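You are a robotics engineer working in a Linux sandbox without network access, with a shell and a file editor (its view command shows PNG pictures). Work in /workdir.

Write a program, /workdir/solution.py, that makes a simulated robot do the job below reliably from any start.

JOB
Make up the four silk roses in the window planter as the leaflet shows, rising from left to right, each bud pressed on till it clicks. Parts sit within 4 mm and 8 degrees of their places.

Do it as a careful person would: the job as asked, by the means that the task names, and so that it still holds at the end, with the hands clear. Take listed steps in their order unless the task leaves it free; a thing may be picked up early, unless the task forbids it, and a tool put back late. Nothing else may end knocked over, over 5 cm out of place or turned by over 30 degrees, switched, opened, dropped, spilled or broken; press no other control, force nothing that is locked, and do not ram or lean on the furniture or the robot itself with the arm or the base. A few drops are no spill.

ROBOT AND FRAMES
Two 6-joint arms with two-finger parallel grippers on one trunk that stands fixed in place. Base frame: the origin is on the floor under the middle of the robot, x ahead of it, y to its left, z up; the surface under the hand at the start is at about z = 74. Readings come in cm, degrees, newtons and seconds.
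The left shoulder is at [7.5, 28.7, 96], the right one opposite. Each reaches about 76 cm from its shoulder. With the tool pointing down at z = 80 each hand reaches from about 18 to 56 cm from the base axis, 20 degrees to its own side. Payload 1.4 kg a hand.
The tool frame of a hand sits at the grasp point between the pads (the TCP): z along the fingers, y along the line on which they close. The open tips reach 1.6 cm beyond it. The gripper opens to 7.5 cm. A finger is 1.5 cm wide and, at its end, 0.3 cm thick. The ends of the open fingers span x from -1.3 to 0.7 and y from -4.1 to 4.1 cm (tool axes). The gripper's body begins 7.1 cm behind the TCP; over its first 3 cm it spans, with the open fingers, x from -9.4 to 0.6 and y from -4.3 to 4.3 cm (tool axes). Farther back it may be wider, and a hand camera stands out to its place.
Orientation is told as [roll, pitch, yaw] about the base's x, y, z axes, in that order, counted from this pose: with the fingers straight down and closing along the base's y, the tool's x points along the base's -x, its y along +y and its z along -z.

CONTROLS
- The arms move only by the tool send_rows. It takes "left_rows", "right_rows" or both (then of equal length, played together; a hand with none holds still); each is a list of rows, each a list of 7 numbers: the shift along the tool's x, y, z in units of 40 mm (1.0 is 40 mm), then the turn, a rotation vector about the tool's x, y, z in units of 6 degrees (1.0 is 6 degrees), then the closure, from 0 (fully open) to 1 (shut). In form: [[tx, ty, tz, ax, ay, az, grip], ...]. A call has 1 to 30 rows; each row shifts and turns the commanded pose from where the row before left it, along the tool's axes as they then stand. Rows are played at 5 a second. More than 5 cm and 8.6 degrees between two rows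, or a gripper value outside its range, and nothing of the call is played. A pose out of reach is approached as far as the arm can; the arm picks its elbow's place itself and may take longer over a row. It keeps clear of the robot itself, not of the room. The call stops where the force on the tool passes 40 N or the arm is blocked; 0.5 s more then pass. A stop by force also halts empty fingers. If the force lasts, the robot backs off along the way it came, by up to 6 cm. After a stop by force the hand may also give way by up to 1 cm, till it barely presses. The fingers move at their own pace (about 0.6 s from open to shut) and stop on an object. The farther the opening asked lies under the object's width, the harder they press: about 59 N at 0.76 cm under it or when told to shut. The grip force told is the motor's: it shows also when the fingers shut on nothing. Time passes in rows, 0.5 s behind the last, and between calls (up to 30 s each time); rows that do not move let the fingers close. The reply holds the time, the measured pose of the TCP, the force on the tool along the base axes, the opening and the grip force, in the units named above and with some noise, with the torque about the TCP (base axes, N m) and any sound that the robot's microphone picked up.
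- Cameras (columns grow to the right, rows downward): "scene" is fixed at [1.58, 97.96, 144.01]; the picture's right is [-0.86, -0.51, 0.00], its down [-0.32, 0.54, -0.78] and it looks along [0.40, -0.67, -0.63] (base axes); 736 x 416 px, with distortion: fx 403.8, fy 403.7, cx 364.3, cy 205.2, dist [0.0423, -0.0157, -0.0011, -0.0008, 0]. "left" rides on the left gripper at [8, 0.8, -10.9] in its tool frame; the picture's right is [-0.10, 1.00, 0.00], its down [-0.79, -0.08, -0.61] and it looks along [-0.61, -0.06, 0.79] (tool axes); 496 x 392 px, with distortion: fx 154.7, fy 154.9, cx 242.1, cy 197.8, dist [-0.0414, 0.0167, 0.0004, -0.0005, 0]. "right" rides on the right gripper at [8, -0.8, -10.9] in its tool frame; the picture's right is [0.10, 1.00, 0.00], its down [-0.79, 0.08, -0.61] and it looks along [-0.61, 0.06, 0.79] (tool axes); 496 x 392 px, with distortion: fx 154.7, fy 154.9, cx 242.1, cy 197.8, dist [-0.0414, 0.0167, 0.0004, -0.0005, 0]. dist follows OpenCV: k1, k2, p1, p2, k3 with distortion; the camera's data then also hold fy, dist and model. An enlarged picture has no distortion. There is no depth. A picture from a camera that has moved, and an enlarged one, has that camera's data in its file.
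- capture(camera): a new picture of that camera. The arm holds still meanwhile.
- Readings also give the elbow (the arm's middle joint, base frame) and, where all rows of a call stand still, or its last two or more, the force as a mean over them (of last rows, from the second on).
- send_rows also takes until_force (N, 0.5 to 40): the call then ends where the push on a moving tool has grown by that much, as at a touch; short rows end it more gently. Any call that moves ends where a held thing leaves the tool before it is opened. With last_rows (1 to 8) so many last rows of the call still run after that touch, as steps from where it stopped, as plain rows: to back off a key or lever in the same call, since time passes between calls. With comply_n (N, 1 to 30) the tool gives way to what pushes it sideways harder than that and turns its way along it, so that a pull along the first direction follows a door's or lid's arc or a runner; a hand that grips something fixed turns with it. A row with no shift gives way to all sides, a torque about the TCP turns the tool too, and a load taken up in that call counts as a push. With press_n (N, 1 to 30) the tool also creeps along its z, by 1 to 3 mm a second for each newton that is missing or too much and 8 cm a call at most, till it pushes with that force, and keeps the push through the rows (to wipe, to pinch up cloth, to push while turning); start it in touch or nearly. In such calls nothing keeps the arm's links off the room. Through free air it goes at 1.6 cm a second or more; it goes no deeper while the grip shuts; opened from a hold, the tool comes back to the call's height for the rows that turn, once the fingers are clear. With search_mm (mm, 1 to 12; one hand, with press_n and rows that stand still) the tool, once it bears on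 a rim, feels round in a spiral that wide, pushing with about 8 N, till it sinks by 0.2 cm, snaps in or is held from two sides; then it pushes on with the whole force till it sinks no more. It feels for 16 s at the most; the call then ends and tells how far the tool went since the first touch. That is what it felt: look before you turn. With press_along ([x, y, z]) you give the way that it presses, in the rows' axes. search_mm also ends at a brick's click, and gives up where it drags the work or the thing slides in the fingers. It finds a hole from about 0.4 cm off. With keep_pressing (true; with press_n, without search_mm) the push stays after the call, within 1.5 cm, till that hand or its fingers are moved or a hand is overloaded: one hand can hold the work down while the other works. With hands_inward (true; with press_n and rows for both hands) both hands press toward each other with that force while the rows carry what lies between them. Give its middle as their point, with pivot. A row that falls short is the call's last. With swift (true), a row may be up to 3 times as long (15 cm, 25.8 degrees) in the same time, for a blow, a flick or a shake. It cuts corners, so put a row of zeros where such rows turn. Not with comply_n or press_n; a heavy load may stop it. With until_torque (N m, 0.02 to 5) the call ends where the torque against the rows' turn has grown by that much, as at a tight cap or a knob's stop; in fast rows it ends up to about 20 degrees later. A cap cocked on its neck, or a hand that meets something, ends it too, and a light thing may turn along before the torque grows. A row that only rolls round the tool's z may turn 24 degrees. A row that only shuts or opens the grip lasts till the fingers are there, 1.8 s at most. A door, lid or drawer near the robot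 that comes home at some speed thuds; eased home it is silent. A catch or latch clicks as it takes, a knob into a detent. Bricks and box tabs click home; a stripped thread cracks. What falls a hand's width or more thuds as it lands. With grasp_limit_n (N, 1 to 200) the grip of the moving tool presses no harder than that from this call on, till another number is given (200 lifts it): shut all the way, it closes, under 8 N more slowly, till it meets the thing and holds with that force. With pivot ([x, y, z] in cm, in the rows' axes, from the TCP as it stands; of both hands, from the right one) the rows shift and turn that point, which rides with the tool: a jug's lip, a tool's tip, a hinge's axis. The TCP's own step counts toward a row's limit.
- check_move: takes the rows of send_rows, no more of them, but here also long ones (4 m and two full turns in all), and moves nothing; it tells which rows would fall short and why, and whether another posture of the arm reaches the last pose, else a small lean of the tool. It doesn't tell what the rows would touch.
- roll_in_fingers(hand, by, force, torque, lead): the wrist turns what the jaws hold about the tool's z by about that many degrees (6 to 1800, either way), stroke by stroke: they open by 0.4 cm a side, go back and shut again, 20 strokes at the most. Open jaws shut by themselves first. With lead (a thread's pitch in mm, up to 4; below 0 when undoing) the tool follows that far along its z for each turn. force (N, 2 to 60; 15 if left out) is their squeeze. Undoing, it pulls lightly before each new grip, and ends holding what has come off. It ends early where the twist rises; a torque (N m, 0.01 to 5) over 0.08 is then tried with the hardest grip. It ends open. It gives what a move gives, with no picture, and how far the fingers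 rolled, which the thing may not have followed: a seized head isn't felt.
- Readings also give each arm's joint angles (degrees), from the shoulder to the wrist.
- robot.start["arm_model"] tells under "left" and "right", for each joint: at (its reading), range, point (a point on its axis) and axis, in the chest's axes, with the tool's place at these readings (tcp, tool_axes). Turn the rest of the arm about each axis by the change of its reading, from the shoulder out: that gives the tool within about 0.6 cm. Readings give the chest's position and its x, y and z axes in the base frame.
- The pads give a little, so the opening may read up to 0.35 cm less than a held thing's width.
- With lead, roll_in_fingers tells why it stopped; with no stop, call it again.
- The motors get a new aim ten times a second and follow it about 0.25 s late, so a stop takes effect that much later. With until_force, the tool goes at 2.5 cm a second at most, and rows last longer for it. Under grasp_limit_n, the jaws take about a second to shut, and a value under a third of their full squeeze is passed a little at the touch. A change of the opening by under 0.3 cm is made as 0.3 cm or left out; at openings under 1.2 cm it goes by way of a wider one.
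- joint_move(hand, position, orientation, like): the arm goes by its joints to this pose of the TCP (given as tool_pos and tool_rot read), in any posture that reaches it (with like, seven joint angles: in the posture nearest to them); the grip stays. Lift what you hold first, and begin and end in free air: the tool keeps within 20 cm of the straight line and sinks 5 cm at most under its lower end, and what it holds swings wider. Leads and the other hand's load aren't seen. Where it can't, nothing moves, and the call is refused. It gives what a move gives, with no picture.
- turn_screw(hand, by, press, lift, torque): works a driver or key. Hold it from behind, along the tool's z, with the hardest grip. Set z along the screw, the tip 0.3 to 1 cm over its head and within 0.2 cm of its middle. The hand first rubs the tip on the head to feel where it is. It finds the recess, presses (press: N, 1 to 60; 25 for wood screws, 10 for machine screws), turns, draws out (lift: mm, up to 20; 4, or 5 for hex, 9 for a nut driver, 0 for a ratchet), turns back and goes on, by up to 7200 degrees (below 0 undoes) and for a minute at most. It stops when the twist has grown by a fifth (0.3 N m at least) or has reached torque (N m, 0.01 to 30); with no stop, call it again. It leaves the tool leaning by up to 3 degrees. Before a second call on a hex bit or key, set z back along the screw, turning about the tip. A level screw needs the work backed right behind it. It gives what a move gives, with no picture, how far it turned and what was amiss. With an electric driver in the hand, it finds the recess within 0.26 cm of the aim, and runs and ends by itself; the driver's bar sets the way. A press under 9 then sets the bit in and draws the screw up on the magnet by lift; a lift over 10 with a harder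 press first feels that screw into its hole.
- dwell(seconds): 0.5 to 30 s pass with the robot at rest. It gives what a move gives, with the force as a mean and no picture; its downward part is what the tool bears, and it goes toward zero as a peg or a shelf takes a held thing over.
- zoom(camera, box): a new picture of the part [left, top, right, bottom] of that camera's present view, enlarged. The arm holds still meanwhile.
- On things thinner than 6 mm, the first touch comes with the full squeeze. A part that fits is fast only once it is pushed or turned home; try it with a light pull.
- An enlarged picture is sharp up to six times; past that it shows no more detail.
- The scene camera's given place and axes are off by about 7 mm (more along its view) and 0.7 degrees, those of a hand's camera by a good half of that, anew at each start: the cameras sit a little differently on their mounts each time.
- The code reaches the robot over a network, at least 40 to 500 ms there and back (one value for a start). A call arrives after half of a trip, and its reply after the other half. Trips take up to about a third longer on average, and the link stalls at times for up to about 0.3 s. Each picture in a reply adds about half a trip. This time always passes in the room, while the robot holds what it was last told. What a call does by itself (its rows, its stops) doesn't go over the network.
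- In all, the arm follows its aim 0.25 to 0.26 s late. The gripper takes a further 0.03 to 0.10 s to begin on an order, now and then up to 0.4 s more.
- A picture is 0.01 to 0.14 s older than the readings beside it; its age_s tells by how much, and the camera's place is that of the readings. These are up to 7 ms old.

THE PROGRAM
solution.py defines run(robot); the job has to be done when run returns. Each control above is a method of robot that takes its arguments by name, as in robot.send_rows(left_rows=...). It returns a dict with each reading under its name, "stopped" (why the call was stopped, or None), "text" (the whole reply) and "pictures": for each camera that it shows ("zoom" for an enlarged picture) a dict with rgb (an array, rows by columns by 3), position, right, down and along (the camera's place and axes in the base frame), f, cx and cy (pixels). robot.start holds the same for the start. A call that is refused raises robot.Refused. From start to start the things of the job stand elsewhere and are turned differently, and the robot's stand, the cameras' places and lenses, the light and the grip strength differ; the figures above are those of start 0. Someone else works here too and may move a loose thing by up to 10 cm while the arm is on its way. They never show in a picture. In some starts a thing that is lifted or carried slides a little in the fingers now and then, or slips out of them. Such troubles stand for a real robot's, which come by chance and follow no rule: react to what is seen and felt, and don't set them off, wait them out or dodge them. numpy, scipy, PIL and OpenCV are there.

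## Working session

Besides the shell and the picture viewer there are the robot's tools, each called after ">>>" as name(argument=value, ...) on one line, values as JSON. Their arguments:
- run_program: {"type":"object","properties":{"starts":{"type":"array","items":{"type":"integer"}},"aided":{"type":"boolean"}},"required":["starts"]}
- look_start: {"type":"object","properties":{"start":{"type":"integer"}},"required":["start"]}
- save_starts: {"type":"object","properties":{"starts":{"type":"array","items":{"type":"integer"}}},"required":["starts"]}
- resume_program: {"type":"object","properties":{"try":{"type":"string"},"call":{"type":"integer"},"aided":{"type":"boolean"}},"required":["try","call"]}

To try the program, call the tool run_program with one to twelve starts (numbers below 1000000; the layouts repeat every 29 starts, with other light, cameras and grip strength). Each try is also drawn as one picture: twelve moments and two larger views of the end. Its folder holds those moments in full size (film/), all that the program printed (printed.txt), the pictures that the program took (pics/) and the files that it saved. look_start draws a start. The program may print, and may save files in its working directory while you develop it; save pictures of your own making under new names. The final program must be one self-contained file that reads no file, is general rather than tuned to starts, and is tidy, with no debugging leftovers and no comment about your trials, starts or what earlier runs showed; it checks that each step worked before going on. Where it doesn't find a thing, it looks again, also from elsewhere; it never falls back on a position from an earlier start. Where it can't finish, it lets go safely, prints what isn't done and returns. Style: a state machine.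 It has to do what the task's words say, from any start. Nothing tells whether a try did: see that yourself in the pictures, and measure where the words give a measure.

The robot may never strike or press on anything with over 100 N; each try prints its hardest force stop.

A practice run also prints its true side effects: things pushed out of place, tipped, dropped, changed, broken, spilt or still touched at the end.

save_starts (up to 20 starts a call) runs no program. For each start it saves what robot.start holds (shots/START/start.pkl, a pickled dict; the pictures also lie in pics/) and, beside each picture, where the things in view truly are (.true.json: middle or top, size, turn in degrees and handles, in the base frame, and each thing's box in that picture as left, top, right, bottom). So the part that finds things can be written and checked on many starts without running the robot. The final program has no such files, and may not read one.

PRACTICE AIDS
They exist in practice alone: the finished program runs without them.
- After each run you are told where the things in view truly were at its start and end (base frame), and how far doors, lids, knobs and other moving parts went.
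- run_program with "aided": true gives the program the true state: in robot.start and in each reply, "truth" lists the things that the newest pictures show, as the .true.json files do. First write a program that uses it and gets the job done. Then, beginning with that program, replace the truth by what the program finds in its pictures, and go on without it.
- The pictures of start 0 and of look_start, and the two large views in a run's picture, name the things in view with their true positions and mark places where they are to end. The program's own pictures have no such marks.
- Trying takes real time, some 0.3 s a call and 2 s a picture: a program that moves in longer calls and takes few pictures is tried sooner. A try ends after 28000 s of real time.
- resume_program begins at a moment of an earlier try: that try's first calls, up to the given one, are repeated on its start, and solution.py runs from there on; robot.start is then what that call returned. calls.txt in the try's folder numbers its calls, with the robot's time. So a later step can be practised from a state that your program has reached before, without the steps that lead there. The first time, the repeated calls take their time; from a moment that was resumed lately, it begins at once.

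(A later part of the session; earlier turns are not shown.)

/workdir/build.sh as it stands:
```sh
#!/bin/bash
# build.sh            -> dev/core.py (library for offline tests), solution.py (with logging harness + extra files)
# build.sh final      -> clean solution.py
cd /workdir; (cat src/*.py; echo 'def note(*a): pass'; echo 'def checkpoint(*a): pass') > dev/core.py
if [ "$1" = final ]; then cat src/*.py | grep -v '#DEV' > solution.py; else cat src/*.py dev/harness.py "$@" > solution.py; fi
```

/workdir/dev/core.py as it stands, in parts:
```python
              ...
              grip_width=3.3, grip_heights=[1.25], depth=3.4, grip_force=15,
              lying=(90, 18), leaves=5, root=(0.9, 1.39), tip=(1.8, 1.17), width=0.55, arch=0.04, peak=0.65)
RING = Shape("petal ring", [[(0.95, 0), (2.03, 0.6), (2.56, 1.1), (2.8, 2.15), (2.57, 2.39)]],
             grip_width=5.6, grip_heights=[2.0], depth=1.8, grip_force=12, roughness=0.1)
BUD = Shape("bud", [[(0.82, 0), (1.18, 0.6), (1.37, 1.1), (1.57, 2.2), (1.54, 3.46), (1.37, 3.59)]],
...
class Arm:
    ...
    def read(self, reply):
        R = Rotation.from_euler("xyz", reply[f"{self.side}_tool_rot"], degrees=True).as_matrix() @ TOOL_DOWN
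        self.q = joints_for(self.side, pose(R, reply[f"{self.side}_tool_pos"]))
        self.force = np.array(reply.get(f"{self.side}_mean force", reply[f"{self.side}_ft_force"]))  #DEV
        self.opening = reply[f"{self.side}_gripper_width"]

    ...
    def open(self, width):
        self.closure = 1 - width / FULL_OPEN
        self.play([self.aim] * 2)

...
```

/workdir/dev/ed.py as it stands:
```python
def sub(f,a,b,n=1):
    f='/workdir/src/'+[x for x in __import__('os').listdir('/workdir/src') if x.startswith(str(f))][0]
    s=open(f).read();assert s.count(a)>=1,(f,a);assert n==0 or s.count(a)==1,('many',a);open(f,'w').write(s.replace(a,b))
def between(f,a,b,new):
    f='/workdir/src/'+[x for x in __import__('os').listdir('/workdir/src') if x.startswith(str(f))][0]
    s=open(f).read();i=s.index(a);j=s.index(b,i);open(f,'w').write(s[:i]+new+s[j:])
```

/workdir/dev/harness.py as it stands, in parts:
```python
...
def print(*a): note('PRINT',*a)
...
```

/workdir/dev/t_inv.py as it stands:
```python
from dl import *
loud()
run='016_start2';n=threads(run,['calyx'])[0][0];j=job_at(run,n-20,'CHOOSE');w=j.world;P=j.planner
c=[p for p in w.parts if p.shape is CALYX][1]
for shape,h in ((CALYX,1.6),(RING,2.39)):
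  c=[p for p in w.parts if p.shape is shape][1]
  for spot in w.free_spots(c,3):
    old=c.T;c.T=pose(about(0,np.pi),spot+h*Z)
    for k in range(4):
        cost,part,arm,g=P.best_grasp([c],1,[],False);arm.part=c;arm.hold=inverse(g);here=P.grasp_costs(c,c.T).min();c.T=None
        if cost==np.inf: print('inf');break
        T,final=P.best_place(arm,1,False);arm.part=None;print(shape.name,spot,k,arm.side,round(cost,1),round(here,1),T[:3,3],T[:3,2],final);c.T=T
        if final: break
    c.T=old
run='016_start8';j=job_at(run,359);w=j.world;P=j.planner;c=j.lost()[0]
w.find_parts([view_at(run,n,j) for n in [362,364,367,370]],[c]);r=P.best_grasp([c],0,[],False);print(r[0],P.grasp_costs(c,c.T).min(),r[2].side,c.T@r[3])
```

```bash
cd /workdir && python - <<'E'
import sys;sys.path.insert(0,'dev')
from ed import *
sub(25,'lying=(90, 18)','lying=(99, 18)')
sub(25,'depth=1.8, grip_force=12, roughness=0.1)','depth=1.8, grip_force=12, roughness=0.1, lying=(104, 0))')
E
./build.sh; cd dev; python t_inv.py 2>&1 | head -20; timeout 500 python t_smoke.py 016_start2 2>&1 | tail -5
```

```text
inf
calyx [31.71  3.   74.  ] 0 right 56.1 24.1 [38.31 -6.   75.63] [ 0.99  0.   -0.16] False
calyx [31.71  3.   74.  ] 1 right 7.9 0.2 [38.21 22.28 87.19] [ 0. -0.  1.] True
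calyx [46.48 -3.   74.  ] 0 left 49.0 24.3 [46.72 -2.25 75.63] [-0.31 -0.94 -0.16] False
calyx [46.48 -3.   74.  ] 1 right 7.4 0.2 [47.12 -2.54 75.63] [-0.8  -0.58 -0.16] False
calyx [46.48 -3.   74.  ] 2 left 3.0 0.2 [38.21 22.28 87.19] [ 0. -0.  1.] True
petal ring [39.1 -6.  74. ] 0 right 36.5 20.4 [ 40.21 -19.9   77.16] [ 0.3  -0.92 -0.24] False
petal ring [39.1 -6.  74. ] 1 right 2.9 0.2 [38.21 22.28 88.79] [ 0. -0.  1.] True
petal ring [ 40.57 -21.    74.  ] 0 right 36.4 20.4 [ 40.21 -19.9   77.16] [ 0.3  -0.92 -0.24] False
petal ring [ 40.57 -21.    74.  ] 1 right 2.9 0.2 [38.21 22.28 88.79] [ 0. -0.  1.] True
petal ring [31.71  3.   74.  ] 0 right 37.4 20.5 [ 40.21 -19.9   77.16] [ 0.3  -0.92 -0.24] False
petal ring [31.71  3.   74.  ] 1 right 2.9 0.2 [38.21 22.28 88.79] [ 0. -0.  1.] True
best calyx <0.64 5.8/7.1 3.0/3.7 1.5/3.9 1.2/2.8 d0.04 #1> [42.5  32.16 79.93] -0.18
found calyx [42.5  32.16 79.93] 51.57 <0.64 5.8/7.1 3.0/3.7 1.5/3.9 1.2/2.8 d0.04 #1>
22.46492757306676 9.54676690600395 left [[ 0.25 -0.96 -0.13 42.75]
 [-0.96 -0.26  0.08 32.03]
 [-0.11  0.11 -0.99 81.87]
 [ 0.    0.    0.    1.  ]]
SET_DOWN 498 State.CHOOSE
RECOVER 297 State.CHECK
    planter there <0.00 0.0>
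    planter there <0.00 0.0>
RECOVER 448 State.CHOOSE
```

>>> run_program(starts=[3,8,22,27,28,34,36,38,39,41,42,43])

```text
start 3: the program ran to its end; ended at 2087 s after 954 calls; force stops 0; side effects: none; picture: runs/017_start3/film.png
truly, at the start (base frame, cm): window planter middle [41.9, 19.8, 76.5], turned -91.0 degrees; short rose stem middle [44.3, 48.6, 81.4], turned -79.0 degrees; leaf sprig middle [21.7, 62.4, 76.0], turned 111.0 degrees; rose calyx middle [18.4, -0.7, 74.8], turned 143.0 degrees; yellow petal ring middle [51.9, -1.6, 75.2], turned -78.0 degrees; middle rose stem middle [42.6, 57.5, 82.4], turned -79.0 degrees; leaf sprig middle [52.5, 28.8, 76.0], turned 89.0 degrees; rose calyx middle [20.5, 16.0, 74.8], turned -152.0 degrees; pink petal ring middle [54.9, -25.5, 75.2], turned -1.0 degrees; tall rose stem middle [45.2, 44.2, 83.4], turned -79.0 degrees; leaf sprig middle [43.0, 67.8, 76.0], turned 1.0 degrees; rose calyx middle [19.7, 6.8, 74.8], turned 111.0 degrees; red petal ring middle [22.0, -27.0, 75.2], turned -4.0 degrees; tallest rose stem middle [43.5, 53.1, 84.4], turned -79.0 degrees; leaf sprig middle [54.2, 48.1, 76.0], turned 160.0 degrees; rose calyx middle [32.4, 8.9, 74.8], turned -27.0 degrees
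truly, at the end (base frame, cm): window planter middle [41.9, 19.8, 76.5], turned -91.0 degrees; short rose stem middle [42.2, 31.7, 82.0], turned -51.0 degrees; leaf sprig middle [41.6, 7.8, 89.2], turned -42.0 degrees; rose calyx middle [41.9, 23.6, 88.0], turned -122.0 degrees; yellow petal ring middle [42.2, 31.7, 88.0], turned -115.0 degrees; middle rose stem middle [42.0, 23.8, 83.0], turned -160.0 degrees; leaf sprig middle [42.2, 31.7, 83.2], turned 139.0 degrees; rose calyx middle [41.7, 7.7, 92.0], turned -38.0 degrees; pink petal ring middle [42.0, 23.8, 90.0], turned 72.0 degrees; tall rose stem middle [41.8, 15.7, 84.0], turned -138.0 degrees; leaf sprig middle [41.8, 15.7, 87.2], turned -41.0 degrees; rose calyx middle [41.6, 15.7, 90.0], turned -172.0 degrees; red petal ring middle [41.8, 15.7, 92.0], turned -12.0 degrees; tallest rose stem middle [41.6, 7.8, 85.0], turned -147.0 degrees; leaf sprig middle [42.0, 23.7, 85.2], turned 138.0 degrees; rose calyx middle [42.3, 31.9, 86.0], turned 52.0 degrees

start 8: the program ran to its end; ended at 1664 s after 699 calls; force stops 0; side effects: none; picture: runs/017_start8/film.png
truly, at the start (base frame, cm): window planter middle [41.0, 25.0, 76.5], turned -90.0 degrees; short rose stem middle [48.3, 53.6, 81.4], turned -98.0 degrees; leaf sprig middle [50.5, 71.5, 76.0], turned -13.0 degrees; rose calyx middle [23.1, 49.0, 74.8], turned -78.0 degrees; yellow petal ring middle [58.3, 3.2, 75.2], turned 52.0 degrees; middle rose stem middle [49.6, 62.5, 82.4], turned -98.0 degrees; leaf sprig middle [38.8, 60.2, 76.0], turned -5.0 degrees; rose calyx middle [20.9, 37.9, 76.0], turned -73.0 degrees; pink petal ring middle [43.1, 0.9, 75.2], turned -110.0 degrees; tall rose stem middle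 [47.7, 49.1, 83.4], turned -98.0 degrees; leaf sprig middle [33.6, 39.3, 76.0], turned -2.0 degrees; rose calyx middle [33.7, 16.9, 74.8], turned 82.0 degrees; red petal ring middle [32.1, -26.9, 75.2], turned -132.0 degrees; tallest rose stem middle [49.0, 58.0, 84.4], turned -98.0 degrees; leaf sprig middle [56.4, 52.1, 76.0], turned 9.0 degrees; rose calyx middle [49.9, 28.3, 74.8], turned -135.0 degrees
truly, at the end (base frame, cm): window planter middle [41.0, 25.0, 76.5], turned -90.0 degrees; short rose stem middle [41.0, 37.0, 82.0], turned -154.0 degrees; leaf sprig middle [41.0, 21.0, 87.2], turned -41.0 degrees; rose calyx middle [18.0, 51.7, 74.8], turned 20.0 degrees; yellow petal ring middle [58.3, 3.2, 75.2], turned 52.0 degrees; middle rose stem middle [41.0, 29.0, 83.0], turned -78.0 degrees; leaf sprig middle [41.0, 37.0, 83.2], turned -40.0 degrees; rose calyx middle [40.9, 21.0, 90.0], turned 180.0 degrees; pink petal ring middle [43.1, 0.9, 75.2], turned -110.0 degrees; tall rose stem middle [41.0, 21.0, 84.0], turned -177.0 degrees; leaf sprig middle [41.0, 13.0, 89.2], turned -42.0 degrees; rose calyx middle [41.1, 28.9, 88.0], turned -12.0 degrees; red petal ring middle [32.1, -26.9, 75.2], turned -132.0 degrees; tallest rose stem middle [41.0, 13.0, 85.0], turned -177.0 degrees; leaf sprig middle [41.0, 29.0, 85.2], turned -44.0 degrees; rose calyx middle [40.9, 37.1, 86.0], turned 156.0 degrees

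start 22: the program ran to its end; ended at 2166 s after 1347 calls; force stops 0; side effects: none; picture: runs/017_start22/film.png
truly, at the start (base frame, cm): window planter middle [50.3, 13.9, 76.5], turned -88.0 degrees; short rose stem middle [53.7, 40.4, 81.4], turned -118.0 degrees; leaf sprig middle [38.6, 61.9, 76.0], turned -57.0 degrees; rose calyx middle [59.1, 3.1, 74.8], turned 126.0 degrees; yellow petal ring middle [65.8, -21.6, 75.2], turned 157.0 degrees; middle rose stem middle [57.9, 48.3, 82.4], turned -118.0 degrees; leaf sprig middle [31.0, 48.7, 76.0], turned 147.0 degrees; rose calyx middle [31.6, 20.3, 76.0], turned 126.0 degrees; pink petal ring middle [55.4, -25.5, 75.2], turned -64.0 degrees; tall rose stem middle [51.6, 36.4, 83.4], turned -118.0 degrees; leaf sprig middle [49.9, 63.3, 76.0], turned 2.0 degrees; rose calyx middle [58.1, 21.2, 74.8], turned -177.0 degrees; red petal ring middle [53.7, -13.8, 75.2], turned -179.0 degrees; tallest rose stem middle [55.8, 44.3, 84.4], turned -118.0 degrees; leaf sprig middle [31.5, 36.0, 76.0], turned 91.0 degrees; rose calyx middle [58.8, 14.3, 74.8], turned 0.0 degrees
truly, at the end (base frame, cm): window planter middle [50.3, 13.9, 76.5], turned -88.0 degrees; short rose stem middle [50.0, 25.9, 82.0], turned -109.0 degrees; leaf sprig middle [50.0, 25.9, 83.2], turned -39.0 degrees; rose calyx middle [50.1, 18.0, 88.0], turned 130.0 degrees; yellow petal ring middle [65.8, -21.6, 75.2], turned 157.0 degrees; middle rose stem middle [50.2, 17.9, 83.0], turned -122.0 degrees; leaf sprig middle [50.4, 9.9, 87.2], turned 141.0 degrees; rose calyx middle [50.0, 26.1, 86.0], turned 87.0 degrees; pink petal ring middle [55.4, -25.5, 75.2], turned -64.0 degrees; tall rose stem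 middle [50.4, 9.9, 84.0], turned -161.0 degrees; leaf sprig middle [50.2, 17.9, 85.2], turned -38.0 degrees; rose calyx middle [50.7, 2.0, 92.0], turned 122.0 degrees; red petal ring middle [53.7, -13.8, 75.2], turned -179.0 degrees; tallest rose stem middle [50.7, 1.9, 85.0], turned -161.0 degrees; leaf sprig middle [50.7, 1.9, 89.2], turned -38.0 degrees; rose calyx middle [50.6, 9.8, 90.0], turned -34.0 degrees

start 27: the program ran to its end; ended at 1842 s after 903 calls; force stops 0; side effects: none; picture: runs/017_start27/film.png
truly, at the start (base frame, cm): window planter middle [46.8, 20.7, 76.5], turned -92.0 degrees; short rose stem middle [54.6, 46.8, 81.4], turned -89.0 degrees; leaf sprig middle [34.1, 42.7, 76.0], turned 111.0 degrees; rose calyx middle [33.1, 52.4, 74.8], turned 21.0 degrees; yellow petal ring middle [68.6, -16.3, 75.2], turned 164.0 degrees; middle rose stem middle [54.5, 55.8, 82.4], turned -89.0 degrees; leaf sprig middle [64.6, 59.6, 76.0], turned 22.0 degrees; rose calyx middle [31.1, -2.6, 74.8], turned 109.0 degrees; pink petal ring middle [48.9, -3.6, 75.2], turned -165.0 degrees; tall rose stem middle [54.6, 42.3, 83.4], turned -89.0 degrees; leaf sprig middle [48.0, 58.7, 75.3], turned 74.0 degrees; rose calyx middle [30.0, 17.9, 74.8], turned -85.0 degrees; red petal ring middle [42.5, -32.7, 75.2], turned -79.0 degrees; tallest rose stem middle [54.6, 51.3, 84.4], turned -89.0 degrees; leaf sprig middle [43.6, 67.8, 76.0], turned -102.0 degrees; rose calyx middle [36.7, 26.2, 76.0], turned 59.0 degrees
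truly, at the end (base frame, cm): window planter middle [46.8, 20.7, 76.5], turned -92.0 degrees; short rose stem middle [47.1, 32.7, 82.0], turned -124.0 degrees; leaf sprig middle [46.9, 24.7, 85.2], turned 138.0 degrees; rose calyx middle [46.8, 16.5, 90.0], turned -65.0 degrees; yellow petal ring middle [47.2, 32.7, 88.0], turned -157.0 degrees; middle rose stem middle [46.9, 24.7, 83.0], turned -135.0 degrees; leaf sprig middle [46.7, 16.6, 87.2], turned -42.0 degrees; rose calyx middle [46.3, 8.7, 92.0], turned -177.0 degrees; pink petal ring middle [46.9, 24.7, 90.0], turned -132.0 degrees; tall rose stem middle [46.7, 16.7, 84.0], turned -125.0 degrees; leaf sprig middle [46.4, 8.8, 89.2], turned -41.0 degrees; rose calyx middle [47.0, 24.6, 88.0], turned -50.0 degrees; red petal ring middle [46.7, 16.7, 92.0], turned -80.0 degrees; tallest rose stem middle [46.5, 8.7, 85.0], turned -133.0 degrees; leaf sprig middle [47.1, 32.7, 83.2], turned 138.0 degrees; rose calyx middle [47.3, 32.7, 86.0], turned -2.0 degrees

start 28: the program ran to its end; ended at 2383 s after 1008 calls; force stops 0; side effects: none; picture: runs/017_start28/film.png
truly, at the start (base frame, cm): window planter middle [41.4, 28.9, 76.5], turned -90.0 degrees; short rose stem middle [44.6, 58.7, 81.4], turned -86.0 degrees; leaf sprig middle [34.3, 49.0, 77.2], turned 70.0 degrees; rose calyx middle [51.1, 47.1, 74.8], turned -70.0 degrees; yellow petal ring middle [44.3, 4.9, 75.2], turned 87.0 degrees; middle rose stem middle [44.0, 67.7, 82.4], turned -86.0 degrees; leaf sprig middle [30.0, 78.4, 76.0], turned -41.0 degrees; rose calyx middle [32.5, 28.3, 74.8], turned -29.0 degrees; pink petal ring middle [30.7, -19.8, 75.2], turned 144.0 degrees; tall rose stem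 middle [45.0, 54.2, 83.4], turned -86.0 degrees; leaf sprig middle [24.6, 59.7, 76.0], turned 128.0 degrees; rose calyx middle [20.9, 23.7, 74.8], turned 35.0 degrees; red petal ring middle [51.3, 13.9, 75.2], turned -149.0 degrees; tallest rose stem middle [44.3, 63.2, 84.4], turned -86.0 degrees; leaf sprig middle [50.5, 34.1, 76.0], turned 177.0 degrees; rose calyx middle [18.4, 12.8, 74.8], turned -177.0 degrees
truly, at the end (base frame, cm): window planter middle [41.4, 28.9, 76.5], turned -90.0 degrees; short rose stem middle [41.5, 40.9, 82.0], turned -128.0 degrees; leaf sprig middle [41.4, 32.9, 85.2], turned -41.0 degrees; rose calyx middle [41.6, 40.7, 86.0], turned -60.0 degrees; yellow petal ring middle [41.5, 40.9, 88.0], turned 129.0 degrees; leaf sprig middle [41.4, 16.9, 89.2], turned -41.0 degrees; rose calyx middle [41.4, 32.8, 88.0], turned -97.0 degrees; pink petal ring middle [41.4, 32.9, 90.0], turned -179.0 degrees; tall rose stem middle [41.3, 24.8, 84.0], turned -153.0 degrees; leaf sprig middle [41.4, 24.8, 87.2], turned 139.0 degrees; rose calyx middle [41.2, 24.9, 90.0], turned 179.0 degrees; red petal ring middle [41.4, 24.8, 92.0], turned 176.0 degrees; tallest rose stem middle [41.3, 16.9, 85.0], turned -142.0 degrees; leaf sprig middle [41.5, 40.9, 83.2], turned 139.0 degrees; rose calyx middle [41.2, 16.9, 92.0], turned -168.0 degrees; purple petal ring middle [41.4, 17.0, 94.0], turned -100.0 degrees

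start 34: the program ran to its end; ended at 1642 s after 725 calls; force stops 0; side effects: none; picture: runs/017_start34/film.png
truly, at the start (base frame, cm): window planter middle [47.0, 15.5, 76.5], turned -110.0 degrees; short rose stem middle [46.2, 45.0, 81.4], turned -103.0 degrees; leaf sprig middle [46.2, 60.3, 76.0], turned -101.0 degrees; rose calyx middle [57.9, 38.9, 74.8], turned -159.0 degrees; yellow petal ring middle [59.1, -12.8, 75.2], turned -97.0 degrees; middle rose stem middle [48.2, 53.7, 82.4], turned -103.0 degrees; leaf sprig middle [31.1, 57.0, 76.0], turned -103.0 degrees; rose calyx middle [25.6, 18.2, 74.8], turned 177.0 degrees; pink petal ring middle [54.0, -32.2, 75.2], turned 2.0 degrees; tall rose stem middle [45.3, 40.6, 83.4], turned -103.0 degrees; leaf sprig middle [60.3, 53.9, 76.0], turned -129.0 degrees; rose calyx middle [40.6, -10.6, 74.8], turned -43.0 degrees; red petal ring middle [35.7, -37.5, 75.2], turned 120.0 degrees; tallest rose stem middle [47.2, 49.3, 84.4], turned -103.0 degrees; leaf sprig middle [27.7, 36.4, 76.0], turned -66.0 degrees; rose calyx middle [29.7, 1.7, 75.3], turned 138.0 degrees
truly, at the end (base frame, cm): window planter middle [47.0, 15.5, 76.5], turned -110.0 degrees; short rose stem middle [51.2, 26.7, 82.0], turned -94.0 degrees; leaf sprig middle [51.2, 26.7, 83.2], turned -60.0 degrees; rose calyx middle [48.3, 19.3, 88.0], turned 172.0 degrees; yellow petal ring middle [51.2, 26.7, 88.0], turned -108.0 degrees; middle rose stem middle [48.4, 19.2, 83.0], turned -142.0 degrees; leaf sprig middle [48.4, 19.3, 85.2], turned 121.0 degrees; rose calyx middle [42.7, 4.2, 92.0], turned -105.0 degrees; pink petal ring middle [48.4, 19.3, 90.0], turned 18.0 degrees; tall rose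 stem middle [45.6, 11.8, 84.0], turned -166.0 degrees; leaf sprig middle [45.6, 11.8, 87.2], turned 120.0 degrees; rose calyx middle [45.8, 11.7, 90.0], turned 2.0 degrees; red petal ring middle [45.6, 11.7, 92.0], turned -114.0 degrees; tallest rose stem middle [42.8, 4.3, 85.0], turned -173.0 degrees; leaf sprig middle [42.8, 4.3, 89.2], turned -63.0 degrees; rose calyx middle [51.0, 26.7, 86.0], turned -152.0 degrees

start 36: the program ran to its end; ended at 1690 s after 838 calls; force stops 0; side effects: none; picture: runs/017_start36/film.png
truly, at the start (base frame, cm): window planter middle [47.4, 23.1, 76.5], turned -88.0 degrees; short rose stem middle [45.8, 53.2, 81.4], turned -86.0 degrees; leaf sprig middle [34.5, 61.0, 76.0], turned 161.0 degrees; rose calyx middle [28.9, 33.6, 75.3], turned 66.0 degrees; yellow petal ring middle [45.2, -0.1, 75.2], turned 130.0 degrees; middle rose stem middle [45.2, 62.2, 82.4], turned -86.0 degrees; leaf sprig middle [27.0, 40.5, 76.0], turned 127.0 degrees; rose calyx middle [35.7, 8.8, 75.1], turned 147.0 degrees; pink petal ring middle [58.9, 12.0, 75.2], turned -154.0 degrees; tall rose stem middle [46.1, 48.7, 83.4], turned -86.0 degrees; leaf sprig middle [58.0, 59.6, 76.0], turned -18.0 degrees; rose calyx middle [26.9, 7.5, 74.8], turned 93.0 degrees; red petal ring middle [39.6, -26.4, 75.2], turned 1.0 degrees; tallest rose stem middle [45.5, 57.7, 84.4], turned -86.0 degrees; leaf sprig middle [58.0, 30.2, 76.0], turned -135.0 degrees; rose calyx middle [38.2, 22.5, 74.8], turned -133.0 degrees
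truly, at the end (base frame, cm): window planter middle [47.4, 23.1, 76.5], turned -88.0 degrees; leaf sprig middle [46.9, 35.1, 83.2], turned 142.0 degrees; rose calyx middle [47.9, 11.2, 92.0], turned 74.0 degrees; yellow petal ring middle [46.9, 35.1, 88.0], turned 179.0 degrees; middle rose stem middle [47.3, 27.1, 83.0], turned -86.0 degrees; leaf sprig middle [47.8, 11.1, 89.2], turned 142.0 degrees; rose calyx middle [47.5, 19.2, 90.0], turned 108.0 degrees; pink petal ring middle [47.2, 27.1, 90.0], turned -64.0 degrees; tall rose stem middle [47.5, 19.1, 84.0], turned -121.0 degrees; leaf sprig middle [47.5, 19.1, 87.2], turned -39.0 degrees; rose calyx middle [46.9, 35.0, 86.0], turned -128.0 degrees; red petal ring middle [47.5, 19.1, 92.0], turned 83.0 degrees; tallest rose stem middle [47.8, 11.1, 85.0], turned -148.0 degrees; leaf sprig middle [47.3, 27.1, 85.2], turned 142.0 degrees; rose calyx middle [47.4, 26.9, 88.0], turned -45.0 degrees; purple petal ring middle [47.8, 11.1, 94.0], turned 5.0 degrees

start 38: the program ran to its end; ended at 2233 s after 1049 calls; force stops 0; side effects: none; picture: runs/017_start38/film.png
truly, at the start (base frame, cm): window planter middle [40.1, 25.5, 76.5], turned -89.0 degrees; short rose stem middle [45.2, 51.2, 81.4], turned -89.0 degrees; leaf sprig middle [21.8, 59.8, 76.0], turned -38.0 degrees; rose calyx middle [49.2, 21.2, 74.8], turned 120.0 degrees; yellow petal ring middle [49.1, 3.2, 75.2], turned 165.0 degrees; leaf sprig middle [32.0, 52.3, 77.2], turned -76.0 degrees; rose calyx middle [29.5, 41.3, 74.8], turned 70.0 degrees; pink petal ring middle [40.5, -7.8, 75.2], turned 131.0 degrees; tall rose stem middle [45.3, 46.7, 83.4], turned -89.0 degrees; leaf sprig middle [34.8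, 70.6, 76.0], turned -87.0 degrees; rose calyx middle [20.2, 36.5, 74.8], turned 78.0 degrees; red petal ring middle [21.0, 4.2, 75.2], turned -6.0 degrees; tallest rose stem middle [45.1, 55.7, 84.4], turned -89.0 degrees; leaf sprig middle [55.6, 54.9, 76.0], turned 84.0 degrees; rose calyx middle [53.2, 33.9, 74.8], turned -89.0 degrees; purple petal ring middle [23.1, -27.4, 75.2], turned 147.0 degrees
truly, at the end (base frame, cm): window planter middle [40.2, 25.5, 76.5], turned -89.0 degrees; short rose stem middle [40.0, 37.5, 82.0], turned -45.0 degrees; leaf sprig middle [40.2, 21.4, 87.2], turned -40.0 degrees; rose calyx middle [40.0, 29.4, 88.0], turned -155.0 degrees; yellow petal ring middle [40.1, 37.4, 88.0], turned 164.0 degrees; middle rose stem middle [40.1, 29.5, 83.0], turned -80.0 degrees; leaf sprig middle [40.1, 29.5, 85.2], turned 140.0 degrees; rose calyx middle [40.2, 21.6, 90.0], turned 123.0 degrees; pink petal ring middle [40.2, 29.5, 90.0], turned 152.0 degrees; tall rose stem middle [40.2, 21.5, 84.0], turned -154.0 degrees; leaf sprig middle [40.1, 37.5, 83.2], turned 140.0 degrees; rose calyx middle [40.4, 13.4, 92.0], turned -47.0 degrees; red petal ring middle [40.2, 21.4, 92.0], turned 166.0 degrees; tallest rose stem middle [40.3, 13.5, 85.0], turned -148.0 degrees; leaf sprig middle [40.3, 13.5, 89.2], turned -39.0 degrees; rose calyx middle [40.2, 37.4, 86.0], turned -23.0 degrees

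start 39: the program ran to its end; ended at 2216 s after 1067 calls; force stops 0; side effects: none; picture: runs/017_start39/film.png
truly, at the start (base frame, cm): window planter middle [54.4, 11.2, 76.5], turned -81.0 degrees; short rose stem middle [52.7, 36.8, 81.4], turned -75.0 degrees; leaf sprig middle [34.8, 29.0, 76.0], turned 108.0 degrees; rose calyx middle [31.3, 18.7, 74.8], turned -42.0 degrees; yellow petal ring middle [58.5, -11.4, 75.2], turned -33.0 degrees; middle rose stem middle [50.3, 45.5, 82.4], turned -75.0 degrees; leaf sprig middle [64.4, 43.4, 76.0], turned 119.0 degrees; rose calyx middle [34.9, 34.8, 74.8], turned -176.0 degrees; pink petal ring middle [30.6, -12.3, 75.2], turned 64.0 degrees; tall rose stem middle [53.8, 32.5, 83.4], turned -75.0 degrees; leaf sprig middle [39.4, 40.5, 77.2], turned 2.0 degrees; rose calyx middle [33.3, -22.2, 74.8], turned -101.0 degrees; red petal ring middle [52.2, -20.3, 75.2], turned -82.0 degrees; tallest rose stem middle [51.5, 41.1, 84.4], turned -75.0 degrees; leaf sprig middle [51.0, 57.4, 76.0], turned -44.0 degrees; rose calyx middle [43.4, 22.4, 74.8], turned -54.0 degrees
truly, at the end (base frame, cm): window planter middle [54.4, 11.2, 76.5], turned -81.0 degrees; short rose stem middle [52.7, 23.1, 82.0], turned -109.0 degrees; leaf sprig middle [53.9, 15.1, 85.2], turned 149.0 degrees; rose calyx middle [56.2, -0.9, 92.0], turned -81.0 degrees; yellow petal ring middle [52.7, 23.0, 88.0], turned -15.0 degrees; middle rose stem middle [53.9, 15.1, 83.0], turned -120.0 degrees; leaf sprig middle [56.2, -0.7, 89.2], turned 140.0 degrees; rose calyx middle [52.6, 22.9, 86.0], turned -123.0 degrees; pink petal ring middle [53.8, 15.1, 90.0], turned 100.0 degrees; tall rose stem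 middle [55.0, 7.2, 84.0], turned -99.0 degrees; leaf sprig middle [55.0, 7.2, 87.2], turned -31.0 degrees; rose calyx middle [55.1, 7.0, 90.0], turned -71.0 degrees; red petal ring middle [55.0, 7.2, 92.0], turned -84.0 degrees; tallest rose stem middle [56.2, -0.7, 85.0], turned -151.0 degrees; leaf sprig middle [52.6, 23.0, 83.2], turned -30.0 degrees; rose calyx middle [53.8, 15.0, 88.0], turned -122.0 degrees

start 41: the program ran to its end; ended at 1500 s after 784 calls; force stops 0; side effects: none; picture: runs/017_start41/film.png
truly, at the start (base frame, cm): window planter middle [43.4, 31.2, 76.5], turned -90.0 degrees; short rose stem middle [41.6, 59.5, 81.4], turned -99.0 degrees; leaf sprig middle [26.0, 62.2, 76.0], turned 134.0 degrees; rose calyx middle [24.0, 45.7, 74.8], turned 135.0 degrees; yellow petal ring middle [41.2, -16.9, 75.2], turned -104.0 degrees; middle rose stem middle [43.0, 68.3, 82.4], turned -99.0 degrees; leaf sprig middle [30.3, 78.8, 76.0], turned -179.0 degrees; rose calyx middle [25.6, 25.3, 74.8], turned -96.0 degrees; pink petal ring middle [25.8, -20.4, 75.2], turned 171.0 degrees; tall rose stem middle [40.8, 55.0, 83.4], turned -99.0 degrees; leaf sprig middle [24.3, 52.3, 76.0], turned 90.0 degrees; rose calyx middle [43.3, 3.2, 74.8], turned -73.0 degrees; red petal ring middle [50.3, 5.0, 75.2], turned 11.0 degrees; tallest rose stem middle [42.3, 63.9, 84.4], turned -99.0 degrees; leaf sprig middle [50.6, 38.9, 76.0], turned -1.0 degrees; rose calyx middle [53.0, 21.7, 74.8], turned 38.0 degrees
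truly, at the end (base frame, cm): window planter middle [43.4, 31.2, 76.5], turned -90.0 degrees; leaf sprig middle [43.5, 43.2, 83.2], turned 140.0 degrees; rose calyx middle [43.6, 43.3, 86.0], turned 42.0 degrees; yellow petal ring middle [43.5, 43.2, 88.0], turned -63.0 degrees; middle rose stem middle [43.5, 35.2, 83.0], turned -69.0 degrees; leaf sprig middle [43.5, 35.2, 85.2], turned 140.0 degrees; rose calyx middle [43.2, 19.2, 92.0], turned 156.0 degrees; pink petal ring middle [43.5, 35.2, 90.0], turned -95.0 degrees; tall rose stem middle [43.4, 27.2, 84.0], turned -166.0 degrees; leaf sprig middle [43.4, 27.2, 87.2], turned -39.0 degrees; rose calyx middle [43.6, 35.1, 88.0], turned -36.0 degrees; red petal ring middle [43.4, 27.2, 92.0], turned 35.0 degrees; tallest rose stem middle [43.3, 19.2, 85.0], turned -167.0 degrees; leaf sprig middle [43.4, 19.1, 89.2], turned -40.0 degrees; rose calyx middle [43.3, 27.3, 90.0], turned 109.0 degrees; purple petal ring middle [43.4, 19.2, 94.0], turned 111.0 degrees

start 42: the program ran to its end; ended at 1728 s after 843 calls; force stops 0; side effects: none; picture: runs/017_start42/film.png
truly, at the start (base frame, cm): window planter middle [51.0, 23.1, 76.5], turned -88.0 degrees; short rose stem middle [44.9, 48.0, 81.4], turned -92.0 degrees; leaf sprig middle [34.5, 27.6, 76.0], turned -148.0 degrees; rose calyx middle [20.2, 16.4, 74.8], turned -26.0 degrees; yellow petal ring middle [48.6, -1.8, 75.2], turned -34.0 degrees; middle rose stem middle [45.3, 57.0, 82.4], turned -92.0 degrees; leaf sprig middle [23.6, 45.0, 76.0], turned 26.0 degrees; rose calyx middle [39.2, 11.7, 74.8], turned 104.0 degrees; pink petal ring middle [42.5, -16.2, 75.2], turned 117.0 degrees; tall rose stem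 middle [44.8, 43.5, 83.4], turned -92.0 degrees; leaf sprig middle [33.5, 53.4, 77.2], turned -80.0 degrees; rose calyx middle [28.7, 12.3, 76.0], turned 48.0 degrees; red petal ring middle [53.6, -21.8, 75.2], turned -151.0 degrees; tallest rose stem middle [45.1, 52.5, 84.4], turned -92.0 degrees; leaf sprig middle [50.1, 65.0, 76.0], turned 128.0 degrees; rose calyx middle [22.1, 5.6, 74.8], turned -60.0 degrees
truly, at the end (base frame, cm): window planter middle [51.0, 23.1, 76.5], turned -88.0 degrees; short rose stem middle [50.7, 35.1, 82.0], turned -97.0 degrees; leaf sprig middle [50.9, 27.0, 85.2], turned 138.0 degrees; rose calyx middle [51.5, 10.9, 92.0], turned -59.0 degrees; yellow petal ring middle [50.7, 35.1, 88.0], turned 10.0 degrees; middle rose stem middle [50.9, 27.1, 83.0], turned -127.0 degrees; leaf sprig middle [51.4, 11.0, 89.2], turned -39.0 degrees; rose calyx middle [51.0, 27.2, 88.0], turned 56.0 degrees; pink petal ring middle [50.9, 27.1, 90.0], turned 170.0 degrees; tall rose stem middle [51.1, 19.1, 84.0], turned -133.0 degrees; leaf sprig middle [50.7, 35.1, 83.2], turned -37.0 degrees; rose calyx middle [50.5, 35.1, 86.0], turned 163.0 degrees; red petal ring middle [51.1, 19.1, 92.0], turned -155.0 degrees; tallest rose stem middle [51.4, 11.1, 85.0], turned -146.0 degrees; leaf sprig middle [51.1, 19.1, 87.2], turned 143.0 degrees; rose calyx middle [51.0, 19.1, 90.0], turned 160.0 degrees

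start 43: the program ran to its end; ended at 2228 s after 1180 calls; force stops 0; side effects: none; picture: runs/017_start43/film.png
truly, at the start (base frame, cm): window planter middle [42.8, 30.3, 76.5], turned -117.0 degrees; short rose stem middle [52.7, 60.5, 81.4], turned -65.0 degrees; leaf sprig middle [37.0, 69.1, 77.2], turned -42.0 degrees; rose calyx middle [24.3, 55.8, 74.8], turned 5.0 degrees; yellow petal ring middle [48.1, -0.7, 75.2], turned -59.0 degrees; middle rose stem middle [48.9, 68.7, 82.4], turned -65.0 degrees; leaf sprig middle [23.4, 62.4, 76.0], turned -70.0 degrees; rose calyx middle [22.4, 32.6, 74.8], turned -135.0 degrees; pink petal ring middle [48.8, 8.8, 75.2], turned -56.0 degrees; tall rose stem middle [54.7, 56.5, 83.4], turned -65.0 degrees; leaf sprig middle [23.7, 72.2, 76.0], turned 162.0 degrees; rose calyx middle [19.2, 10.6, 74.8], turned -54.0 degrees; red petal ring middle [21.0, -1.0, 75.2], turned 149.0 degrees; tallest rose stem middle [50.8, 64.6, 84.4], turned -65.0 degrees; leaf sprig middle [19.3, 47.1, 76.0], turned 10.0 degrees; rose calyx middle [24.1, 24.9, 76.0], turned -146.0 degrees
truly, at the end (base frame, cm): window planter middle [42.8, 30.3, 76.5], turned -117.0 degrees; short rose stem middle [48.2, 41.0, 82.0], turned -64.0 degrees; leaf sprig middle [48.2, 41.0, 83.2], turned -66.0 degrees; rose calyx middle [44.8, 33.9, 88.0], turned 9.0 degrees; yellow petal ring middle [48.2, 41.0, 88.0], turned 5.0 degrees; middle rose stem middle [44.6, 33.9, 83.0], turned -133.0 degrees; leaf sprig middle [41.0, 26.7, 87.2], turned -67.0 degrees; rose calyx middle [41.2, 26.7, 90.0], turned -14.0 degrees; pink petal ring middle [44.6, 33.9, 90.0], turned -88.0 degrees; tall rose stem middle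 [41.0, 26.7, 84.0], turned -132.0 degrees; leaf sprig middle [44.6, 33.9, 85.2], turned 113.0 degrees; rose calyx middle [37.6, 19.6, 92.0], turned 21.0 degrees; red petal ring middle [41.0, 26.7, 92.0], turned -34.0 degrees; leaf sprig middle [37.4, 19.6, 89.2], turned -67.0 degrees; rose calyx middle [48.3, 40.9, 86.0], turned -35.0 degrees; purple petal ring middle [37.4, 19.6, 94.0], turned 109.0 degrees
```

```bash
cd /workdir; cat > summ.py <<'E'
import sys,glob,re
for d in sorted(glob.glob(f'runs/{sys.argv[1]}*'),key=lambda d:int(d.split('start')[1])):
    out=[];call=0
    for l in open(d+'/log.txt'):
        if l.startswith('=='): call=l.split()[3]
        if l.startswith(('PRINT','CRASH','END')) or 'thud' in l:
            t=l.strip().replace('PRINT ','').replace('the ','').replace('; commanded pose is now measured one','')[:110]
            if out and out[-1][1]==t: out[-1][2]+=1
            else: out.append([call,t,1])
    print(d[5:],'clicks',open(d+'/log.txt').read().count('click'),' | '.join(f'{c} {t}'+(f' x{n}' if n>1 else '') for c,t,n in out))
E
python summ.py 017
```

```text
017_start3 clicks 0 353 pick: calyx is no longer where it was x3 | 441 aim: calyx doesn't show in hand | 466 pick: calyx is no longer where it was x3 | 597 carry: right arm was stopped: stopped in row 1 (right hand): held thing left tool | 599 recover: right arm was stopped: stopped in row 1 (right hand): held thing left tool | 952 All four roses are made up. | 952 END done 20 t 2087.30 cpu 256.58
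017_start8 clicks 0 411 thread: calyx is caught 3.4 cm above its seat | 443 pick: left arm was stopped: stopped in row 10 (left hand): held thing left tool | 500 choose: no hand can take calyx x14 | 697 Not fitted: calyx, yellow petal ring, pink petal ring, red petal ring, violet petal ring, yellow bud, pink bud | 697 END done 11 t 1664.20 cpu 327.19
017_start22 clicks 0 437 check: calyx doesn't show on its seat x4 | 613 choose: no calyx is to be seen x10 | 1346 Not fitted: calyx, yellow petal ring, pink petal ring, red petal ring, violet petal ring, yellow bud, pink bud | 1346 END done 11 t 2166.30 cpu 162.80
017_start27 clicks 0 483 thread: calyx is caught 2.4 cm above its seat | 499 aim: calyx doesn't show in hand x2 | 518 set_down: calyx has not stayed as it was set down | 901 All four roses are made up. | 901 END done 20 t 1842.20 cpu 231.82
017_start28 clicks 0 379 pick: calyx is no longer where it was x7 | 607 aim: place for calyx doesn't show x3 | 823 pick: pink bud is no longer where it was x2 | 1006 All four roses are made up. | 1006 END done 20 t 2383.30 cpu 227.19
017_start34 clicks 0 655 thread: red bud is caught 1.1 cm above its seat | 723 All four roses are made up. | 723 END done 20 t 1641.40 cpu 99.97
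017_start36 clicks 0 98 aim: short stem doesn't show in hand | 122 check: short stem doesn't show on its seat | 427 pick: fingers have missed calyx | 463 set_down: calyx has not stayed as it was set down | 761 set_down: violet bud has not stayed as it was set down | 836 All four roses are made up. | 836 END done 20 t 1689.50 cpu 172.85
017_start38 clicks 0 431 aim: calyx doesn't show in hand x2 | 460 thread: calyx is caught 1.8 cm above its seat | 474 set_down: calyx has not stayed as it was set down | 511 carry: there is no place to look from x3 | 701 pick: yellow bud is no longer where it was | 883 set_down: violet bud has not stayed as it was set down | 918 carry: there is no place to look from x3 | 935 set_down: violet bud has not stayed as it was set down | 969 carry: there is no place to look from x3 | 1047 All four roses are made up. | 1047 END done 20 t 2232.90 cpu 261.43
017_start39 clicks 0 359 aim: calyx doesn't show in hand | 668 set_down: pink bud has not stayed as it was set down | 723 press: right arm was stopped: stopped in row 5 (right hand): arm was blocked x2 | 762 thread: pink bud is caught 1.1 cm above its seat | 880 press: right arm was stopped: stopped in row 3 (right hand): arm was blocked x3 | 962 press: right arm was stopped: stopped in row 4 (right hand): arm was blocked x3 | 1065 All four roses are made up. | 1065 END done 20 t 2216.30 cpu 185.20
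017_start41 clicks 0 289 pick: leaf sprig is no longer where it was | 441 aim: place for calyx doesn't show | 579 pick: yellow bud is no longer where it was x2 | 782 All four roses are made up. | 782 END done 20 t 1500.10 cpu 119.28
017_start42 clicks 0 133 thread: middle stem is caught 0.6 cm above its seat | 422 pick: calyx is no longer where it was | 474 check: calyx doesn't show on its seat | 841 All four roses are made up. | 841 END done 20 t 1727.50 cpu 173.21
017_start43 clicks 0 142 check: middle stem doesn't show on its seat | 246 check: leaf sprig doesn't show on its seat x4 | 421 pick: leaf sprig is no longer where it was | 548 choose: no leaf sprig is to be seen x2 | 775 pick: calyx is no longer where it was | 1022 pick: pink bud is no longer where it was | 1073 carry: planter is no longer where it was | 1178 All four roses are made up. | 1178 END done 20 t 2228.30 cpu 181.84
```

```bash
cd /workdir && cat > ctx.py <<'E'
import sys
run,a,b=sys.argv[1],int(sys.argv[2]),int(sys.argv[3]);call=0
skip=tuple(sys.argv[4].split(',')) if len(sys.argv)>4 else ('poise',)
for l in open(f'runs/{run}/log.txt'):
    if l.startswith('=='): call=int(l.split()[3])
    if a<=call<=b and not l.strip().startswith(skip): print(l.rstrip()[:150])
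E
python ctx.py 017_start22 400 460
```

```text
== RELEASE call 402 t 782 cpu 80 done 8
== CHECK call 405 t 785 cpu 80 done 8
 pair <0.90 7.9/8.2 d0.14 #217> <0.90 15.2/16.3 d0.12 #218> [0.04 0.16 0.1 ] [0.07 0.19 0.11] sight [ 12.08   0.18 -14.07]
 pair <0.83 9.4/10.7 d0.14 #219> <0.94 14.2/14.7 d0.14 #220> [-0.34  0.2   0.04] [-0.34  0.18  0.07] sight [ 12.13  20.49 -13.68]
 offset [ 0.04  0.03 -0.  ] res 0.00
 see <0.78 9.3/11.4 d0.13 #221> [0.04 0.17 0.09]
 see <0.79 10.7/13.2 d0.14 #222> [-0.33  0.12 -0.1 ]
 measure <0.80 9.2/11.3 10.5/12.9 d0.03 #223>
sits [ 0.04  0.03 -0.  ] [ 0.23 -0.25  2.26]
== CHOOSE call 407 t 785 cpu 80 done 9
choose calyx [43.71 -0.26 74.85] tilt 0.77 left 2.74
== PICK call 407 t 785 cpu 81 done 9
planter there <0.75 5.4/6.8 d0.14 #224>
confirm <0.95 10.9/11.0 d0.17 #225> [ 0.06  0.22 -0.01]
confirm <0.94 11.0/11.2 d0.17 #226> [ 0.02 -0.07  0.01]
confirm <0.77 7.6/9.4 d0.20 #227> [ 0.08 -0.11 -0.02]
at grasp [-0.14  0.1   0.03]
gripped 3.32 [ 0.02  0.05 -0.05]
slipped 0.00 24.00 <0.67 5.9/8.4 d0.19 #228>
 see <0.66 5.8/8.3 d0.13 #229> [-0.  0.  0.]
 measure <0.67 5.9/8.4 d0.13 #230>
hold [-25.25  12.28 -31.02] at [-0.73  0.16  1.22] 3.32
== CARRY call 418 t 808 cpu 82 done 9
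carry True [50.19 17.94 87.19] [ 0. -0.  1.] [-23.94  20.87 112.06   8.53 -28.95 -27.17]
planter there <0.88 7.3/7.9 d0.07 #231>
viewpoint right 9.17 [-25.02 -32.31   9.77]
== AIM call 422 t 820 cpu 83 done 9
 see <0.75 6.8/8.6 d0.13 #232> [-0.09  0.02  0.1 ]
 see <0.77 1.7/1.7 d0.15 #233> [-0.2   0.14 -0.01]
 measure <0.74 7.2/9.8 1.6/1.7 d0.04 #234>
hold [-1.72 -6.77 -0.19] at [-0.72  0.2   1.06] 3.32
 pair <0.69 7.1/9.9 d0.13 #235> <0.96 12.0/12.0 d0.13 #236> [-0.05 -0.01  0.  ] [-0.01  0.11  0.17] sight [14.22  3.49 -9.06]
 pair <0.77 1.7/1.7 d0.15 #237> <0.97 15.7/15.8 d0.15 #238> [-0.2   0.14 -0.01] [-0.27  0.27  0.19] sight [ 25.09  32.16 -15.94]
 offset [-0.1   0.09  0.24] res 0.01
aim off [-0.02  0.15  0.2 ] 6.70
 see <0.77 7.7/9.4 d0.13 #239> [-0.02 -0.04 -0.01]
 see <0.81 2.2/2.2 d0.15 #240> [-0.17  0.13  0.02]
 measure <0.75 6.9/9.5 2.2/2.2 d0.04 #241>
hold [-1.69 -3.19  0.06] at [-0.67  0.16  1.03] 3.32
 pair <0.68 7.0/9.7 d0.12 #242> <0.95 12.0/12.1 d0.13 #243> [ 0.01  0.   -0.01] [-0.01  0.07  0.15] sight [ 14.05   3.21 -11.03]
 pair <0.81 2.2/2.2 d0.15 #244> <0.97 15.4/15.4 d0.15 #245> [-0.17  0.13  0.03] [-0.25  0.25  0.19] sight [ 25.11  32.17 -15.9 ]
 offset [-0.13  0.05  0.22] res 0.01
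aim off [ 0.05 -0.05 -0.13] 3.50
== THREAD call 430 t 835 cpu 83 done 9
thread -0.70 [ 0.03 -0.02 -0.05] [0.2 0.3 1.8]
thread -1.30 [ 0.1   0.06 -0.01] [-1.7  0.7  0.4]
thread -2.20 [0.08 0.01 0.05] [-0.3  0.7  0.9]
thread -3.70 [0.27 0.01 0.24] [ 0.  -0.8  2.5]
== RELEASE call 434 t 842 cpu 83 done 9
== CHECK call 437 t 846 cpu 83 done 9
 pair <0.46 4.1/8.3 d0.14 #246> <0.92 14.9/15.7 d0.12 #247> [-0.13  0.12 -0.19] [0.02 0.23 0.18] sight [ 13.6    3.18 -11.73]
 pair <0.51 4.5/8.3 d0.15 #248> <0.83 18.6/22.0 d0.15 #249> [-0.25  0.25  0.19] [-0.29  0.27  0.16] sight [ 25.14  32.16 -15.89]
 offset [0.03 0.08 0.15] res 0.11
 see <0.38 4.6/11.6 d0.14 #250> [0.05 0.18 0.18]
sits [0.03 0.08 0.15] None
PRINT check: the calyx doesn't show on its seat
== RECOVER call 439 t 846 cpu 83 done 9
== CHECK call 441 t 848 cpu 83 done 9
viewpoint right 8.31 [-13.16 -26.14   7.99]
 pair <0.48 4.2/8.4 d0.14 #251> <0.94 13.9/14.3 d0.12 #252> [-0.14  0.05 -0.24] [-0.01  0.14  0.13] sight [ 13.58   3.31 -11.71]
 pair <0.49 4.5/8.8 d0.15 #253> <0.93 18.7/19.5 d0.14 #254> [0.06 0.07 0.33] [-0.01  0.05  0.16] sight [ 13.08  26.01 -14.21]
 offset [-0.01  0.06  0.08] res 0.15
 see <0.37 4.3/11.2 d0.14 #255> [-0.14  0.05 -0.24]
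sits [-0.01  0.06  0.08] None
PRINT check: the calyx doesn't show on its seat
== RECOVER call 444 t 850 cpu 84 done 9
== CHECK call 446 t 852 cpu 84 done 9
viewpoint right 10.44 [-20.52 -23.47   9.13]
 pair <0.47 4.1/8.3 d0.14 #256> <0.92 13.7/14.4 d0.12 #257> [-0.14  0.03 -0.24] [-0.    0.13  0.12] sight [ 13.57   3.33 -11.72]
 pair <0.44 4.5/9.9 d0.15 #258> <0.87 15.3/17.1 d0.14 #259> [-0.22  0.24  0.12] [-0.27  0.26  0.14] sight [ 20.5   23.53 -15.23]
 offset [0.02 0.08 0.18] res 0.10
 see <0.38 4.6/11.8 d0.14 #260> [0.03 0.08 0.12]
sits [0.02 0.08 0.18] None
PRINT check: the calyx doesn't show on its seat
== RECOVER call 449 t 854 cpu 84 done 9
== CHECK call 451 t 856 cpu 84 done 9
viewpoint right 10.22 [  6.9  -34.08   8.71]
 pair <0.48 4.1/8.1 d0.14 #261> <0.93 13.9/14.4 d0.12 #262> [-0.14  0.03 -0.25] [-0.    0.13  0.13] sight [ 13.54   3.34 -11.74]
 pair <0.59 2.5/3.8 d0.15 #263> <0.93 10.2/10.4 d0.14 #264> [-0.04  0.03  0.11] [-0.08  0.06  0.22] sight [ -6.94  33.99 -14.64]
 offset [-0.02  0.05  0.27] res 0.09
 see <0.39 4.8/11.8 d0.14 #265> [0.04 0.08 0.12]
sits [-0.02  0.05  0.27] None
PRINT check: the calyx doesn't show on its seat
== RECOVER call 454 t 860 cpu 84 done 9
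planter there <0.92 10.8/11.2 d0.05 #266>
planter there <0.70 1.5/1.6 d0.15 #267>
== SEARCH call 458 t 862 cpu 84 done 9
viewpoint left 9.28 [-13.82   3.29  21.28]
viewpoint left 10.21 [-13.3   -9.82  19.47]
viewpoint left 11.04 [-5.71 10.44 23.95]
viewpoint left 11.52 [ -7.59 -15.19  18.45]
```

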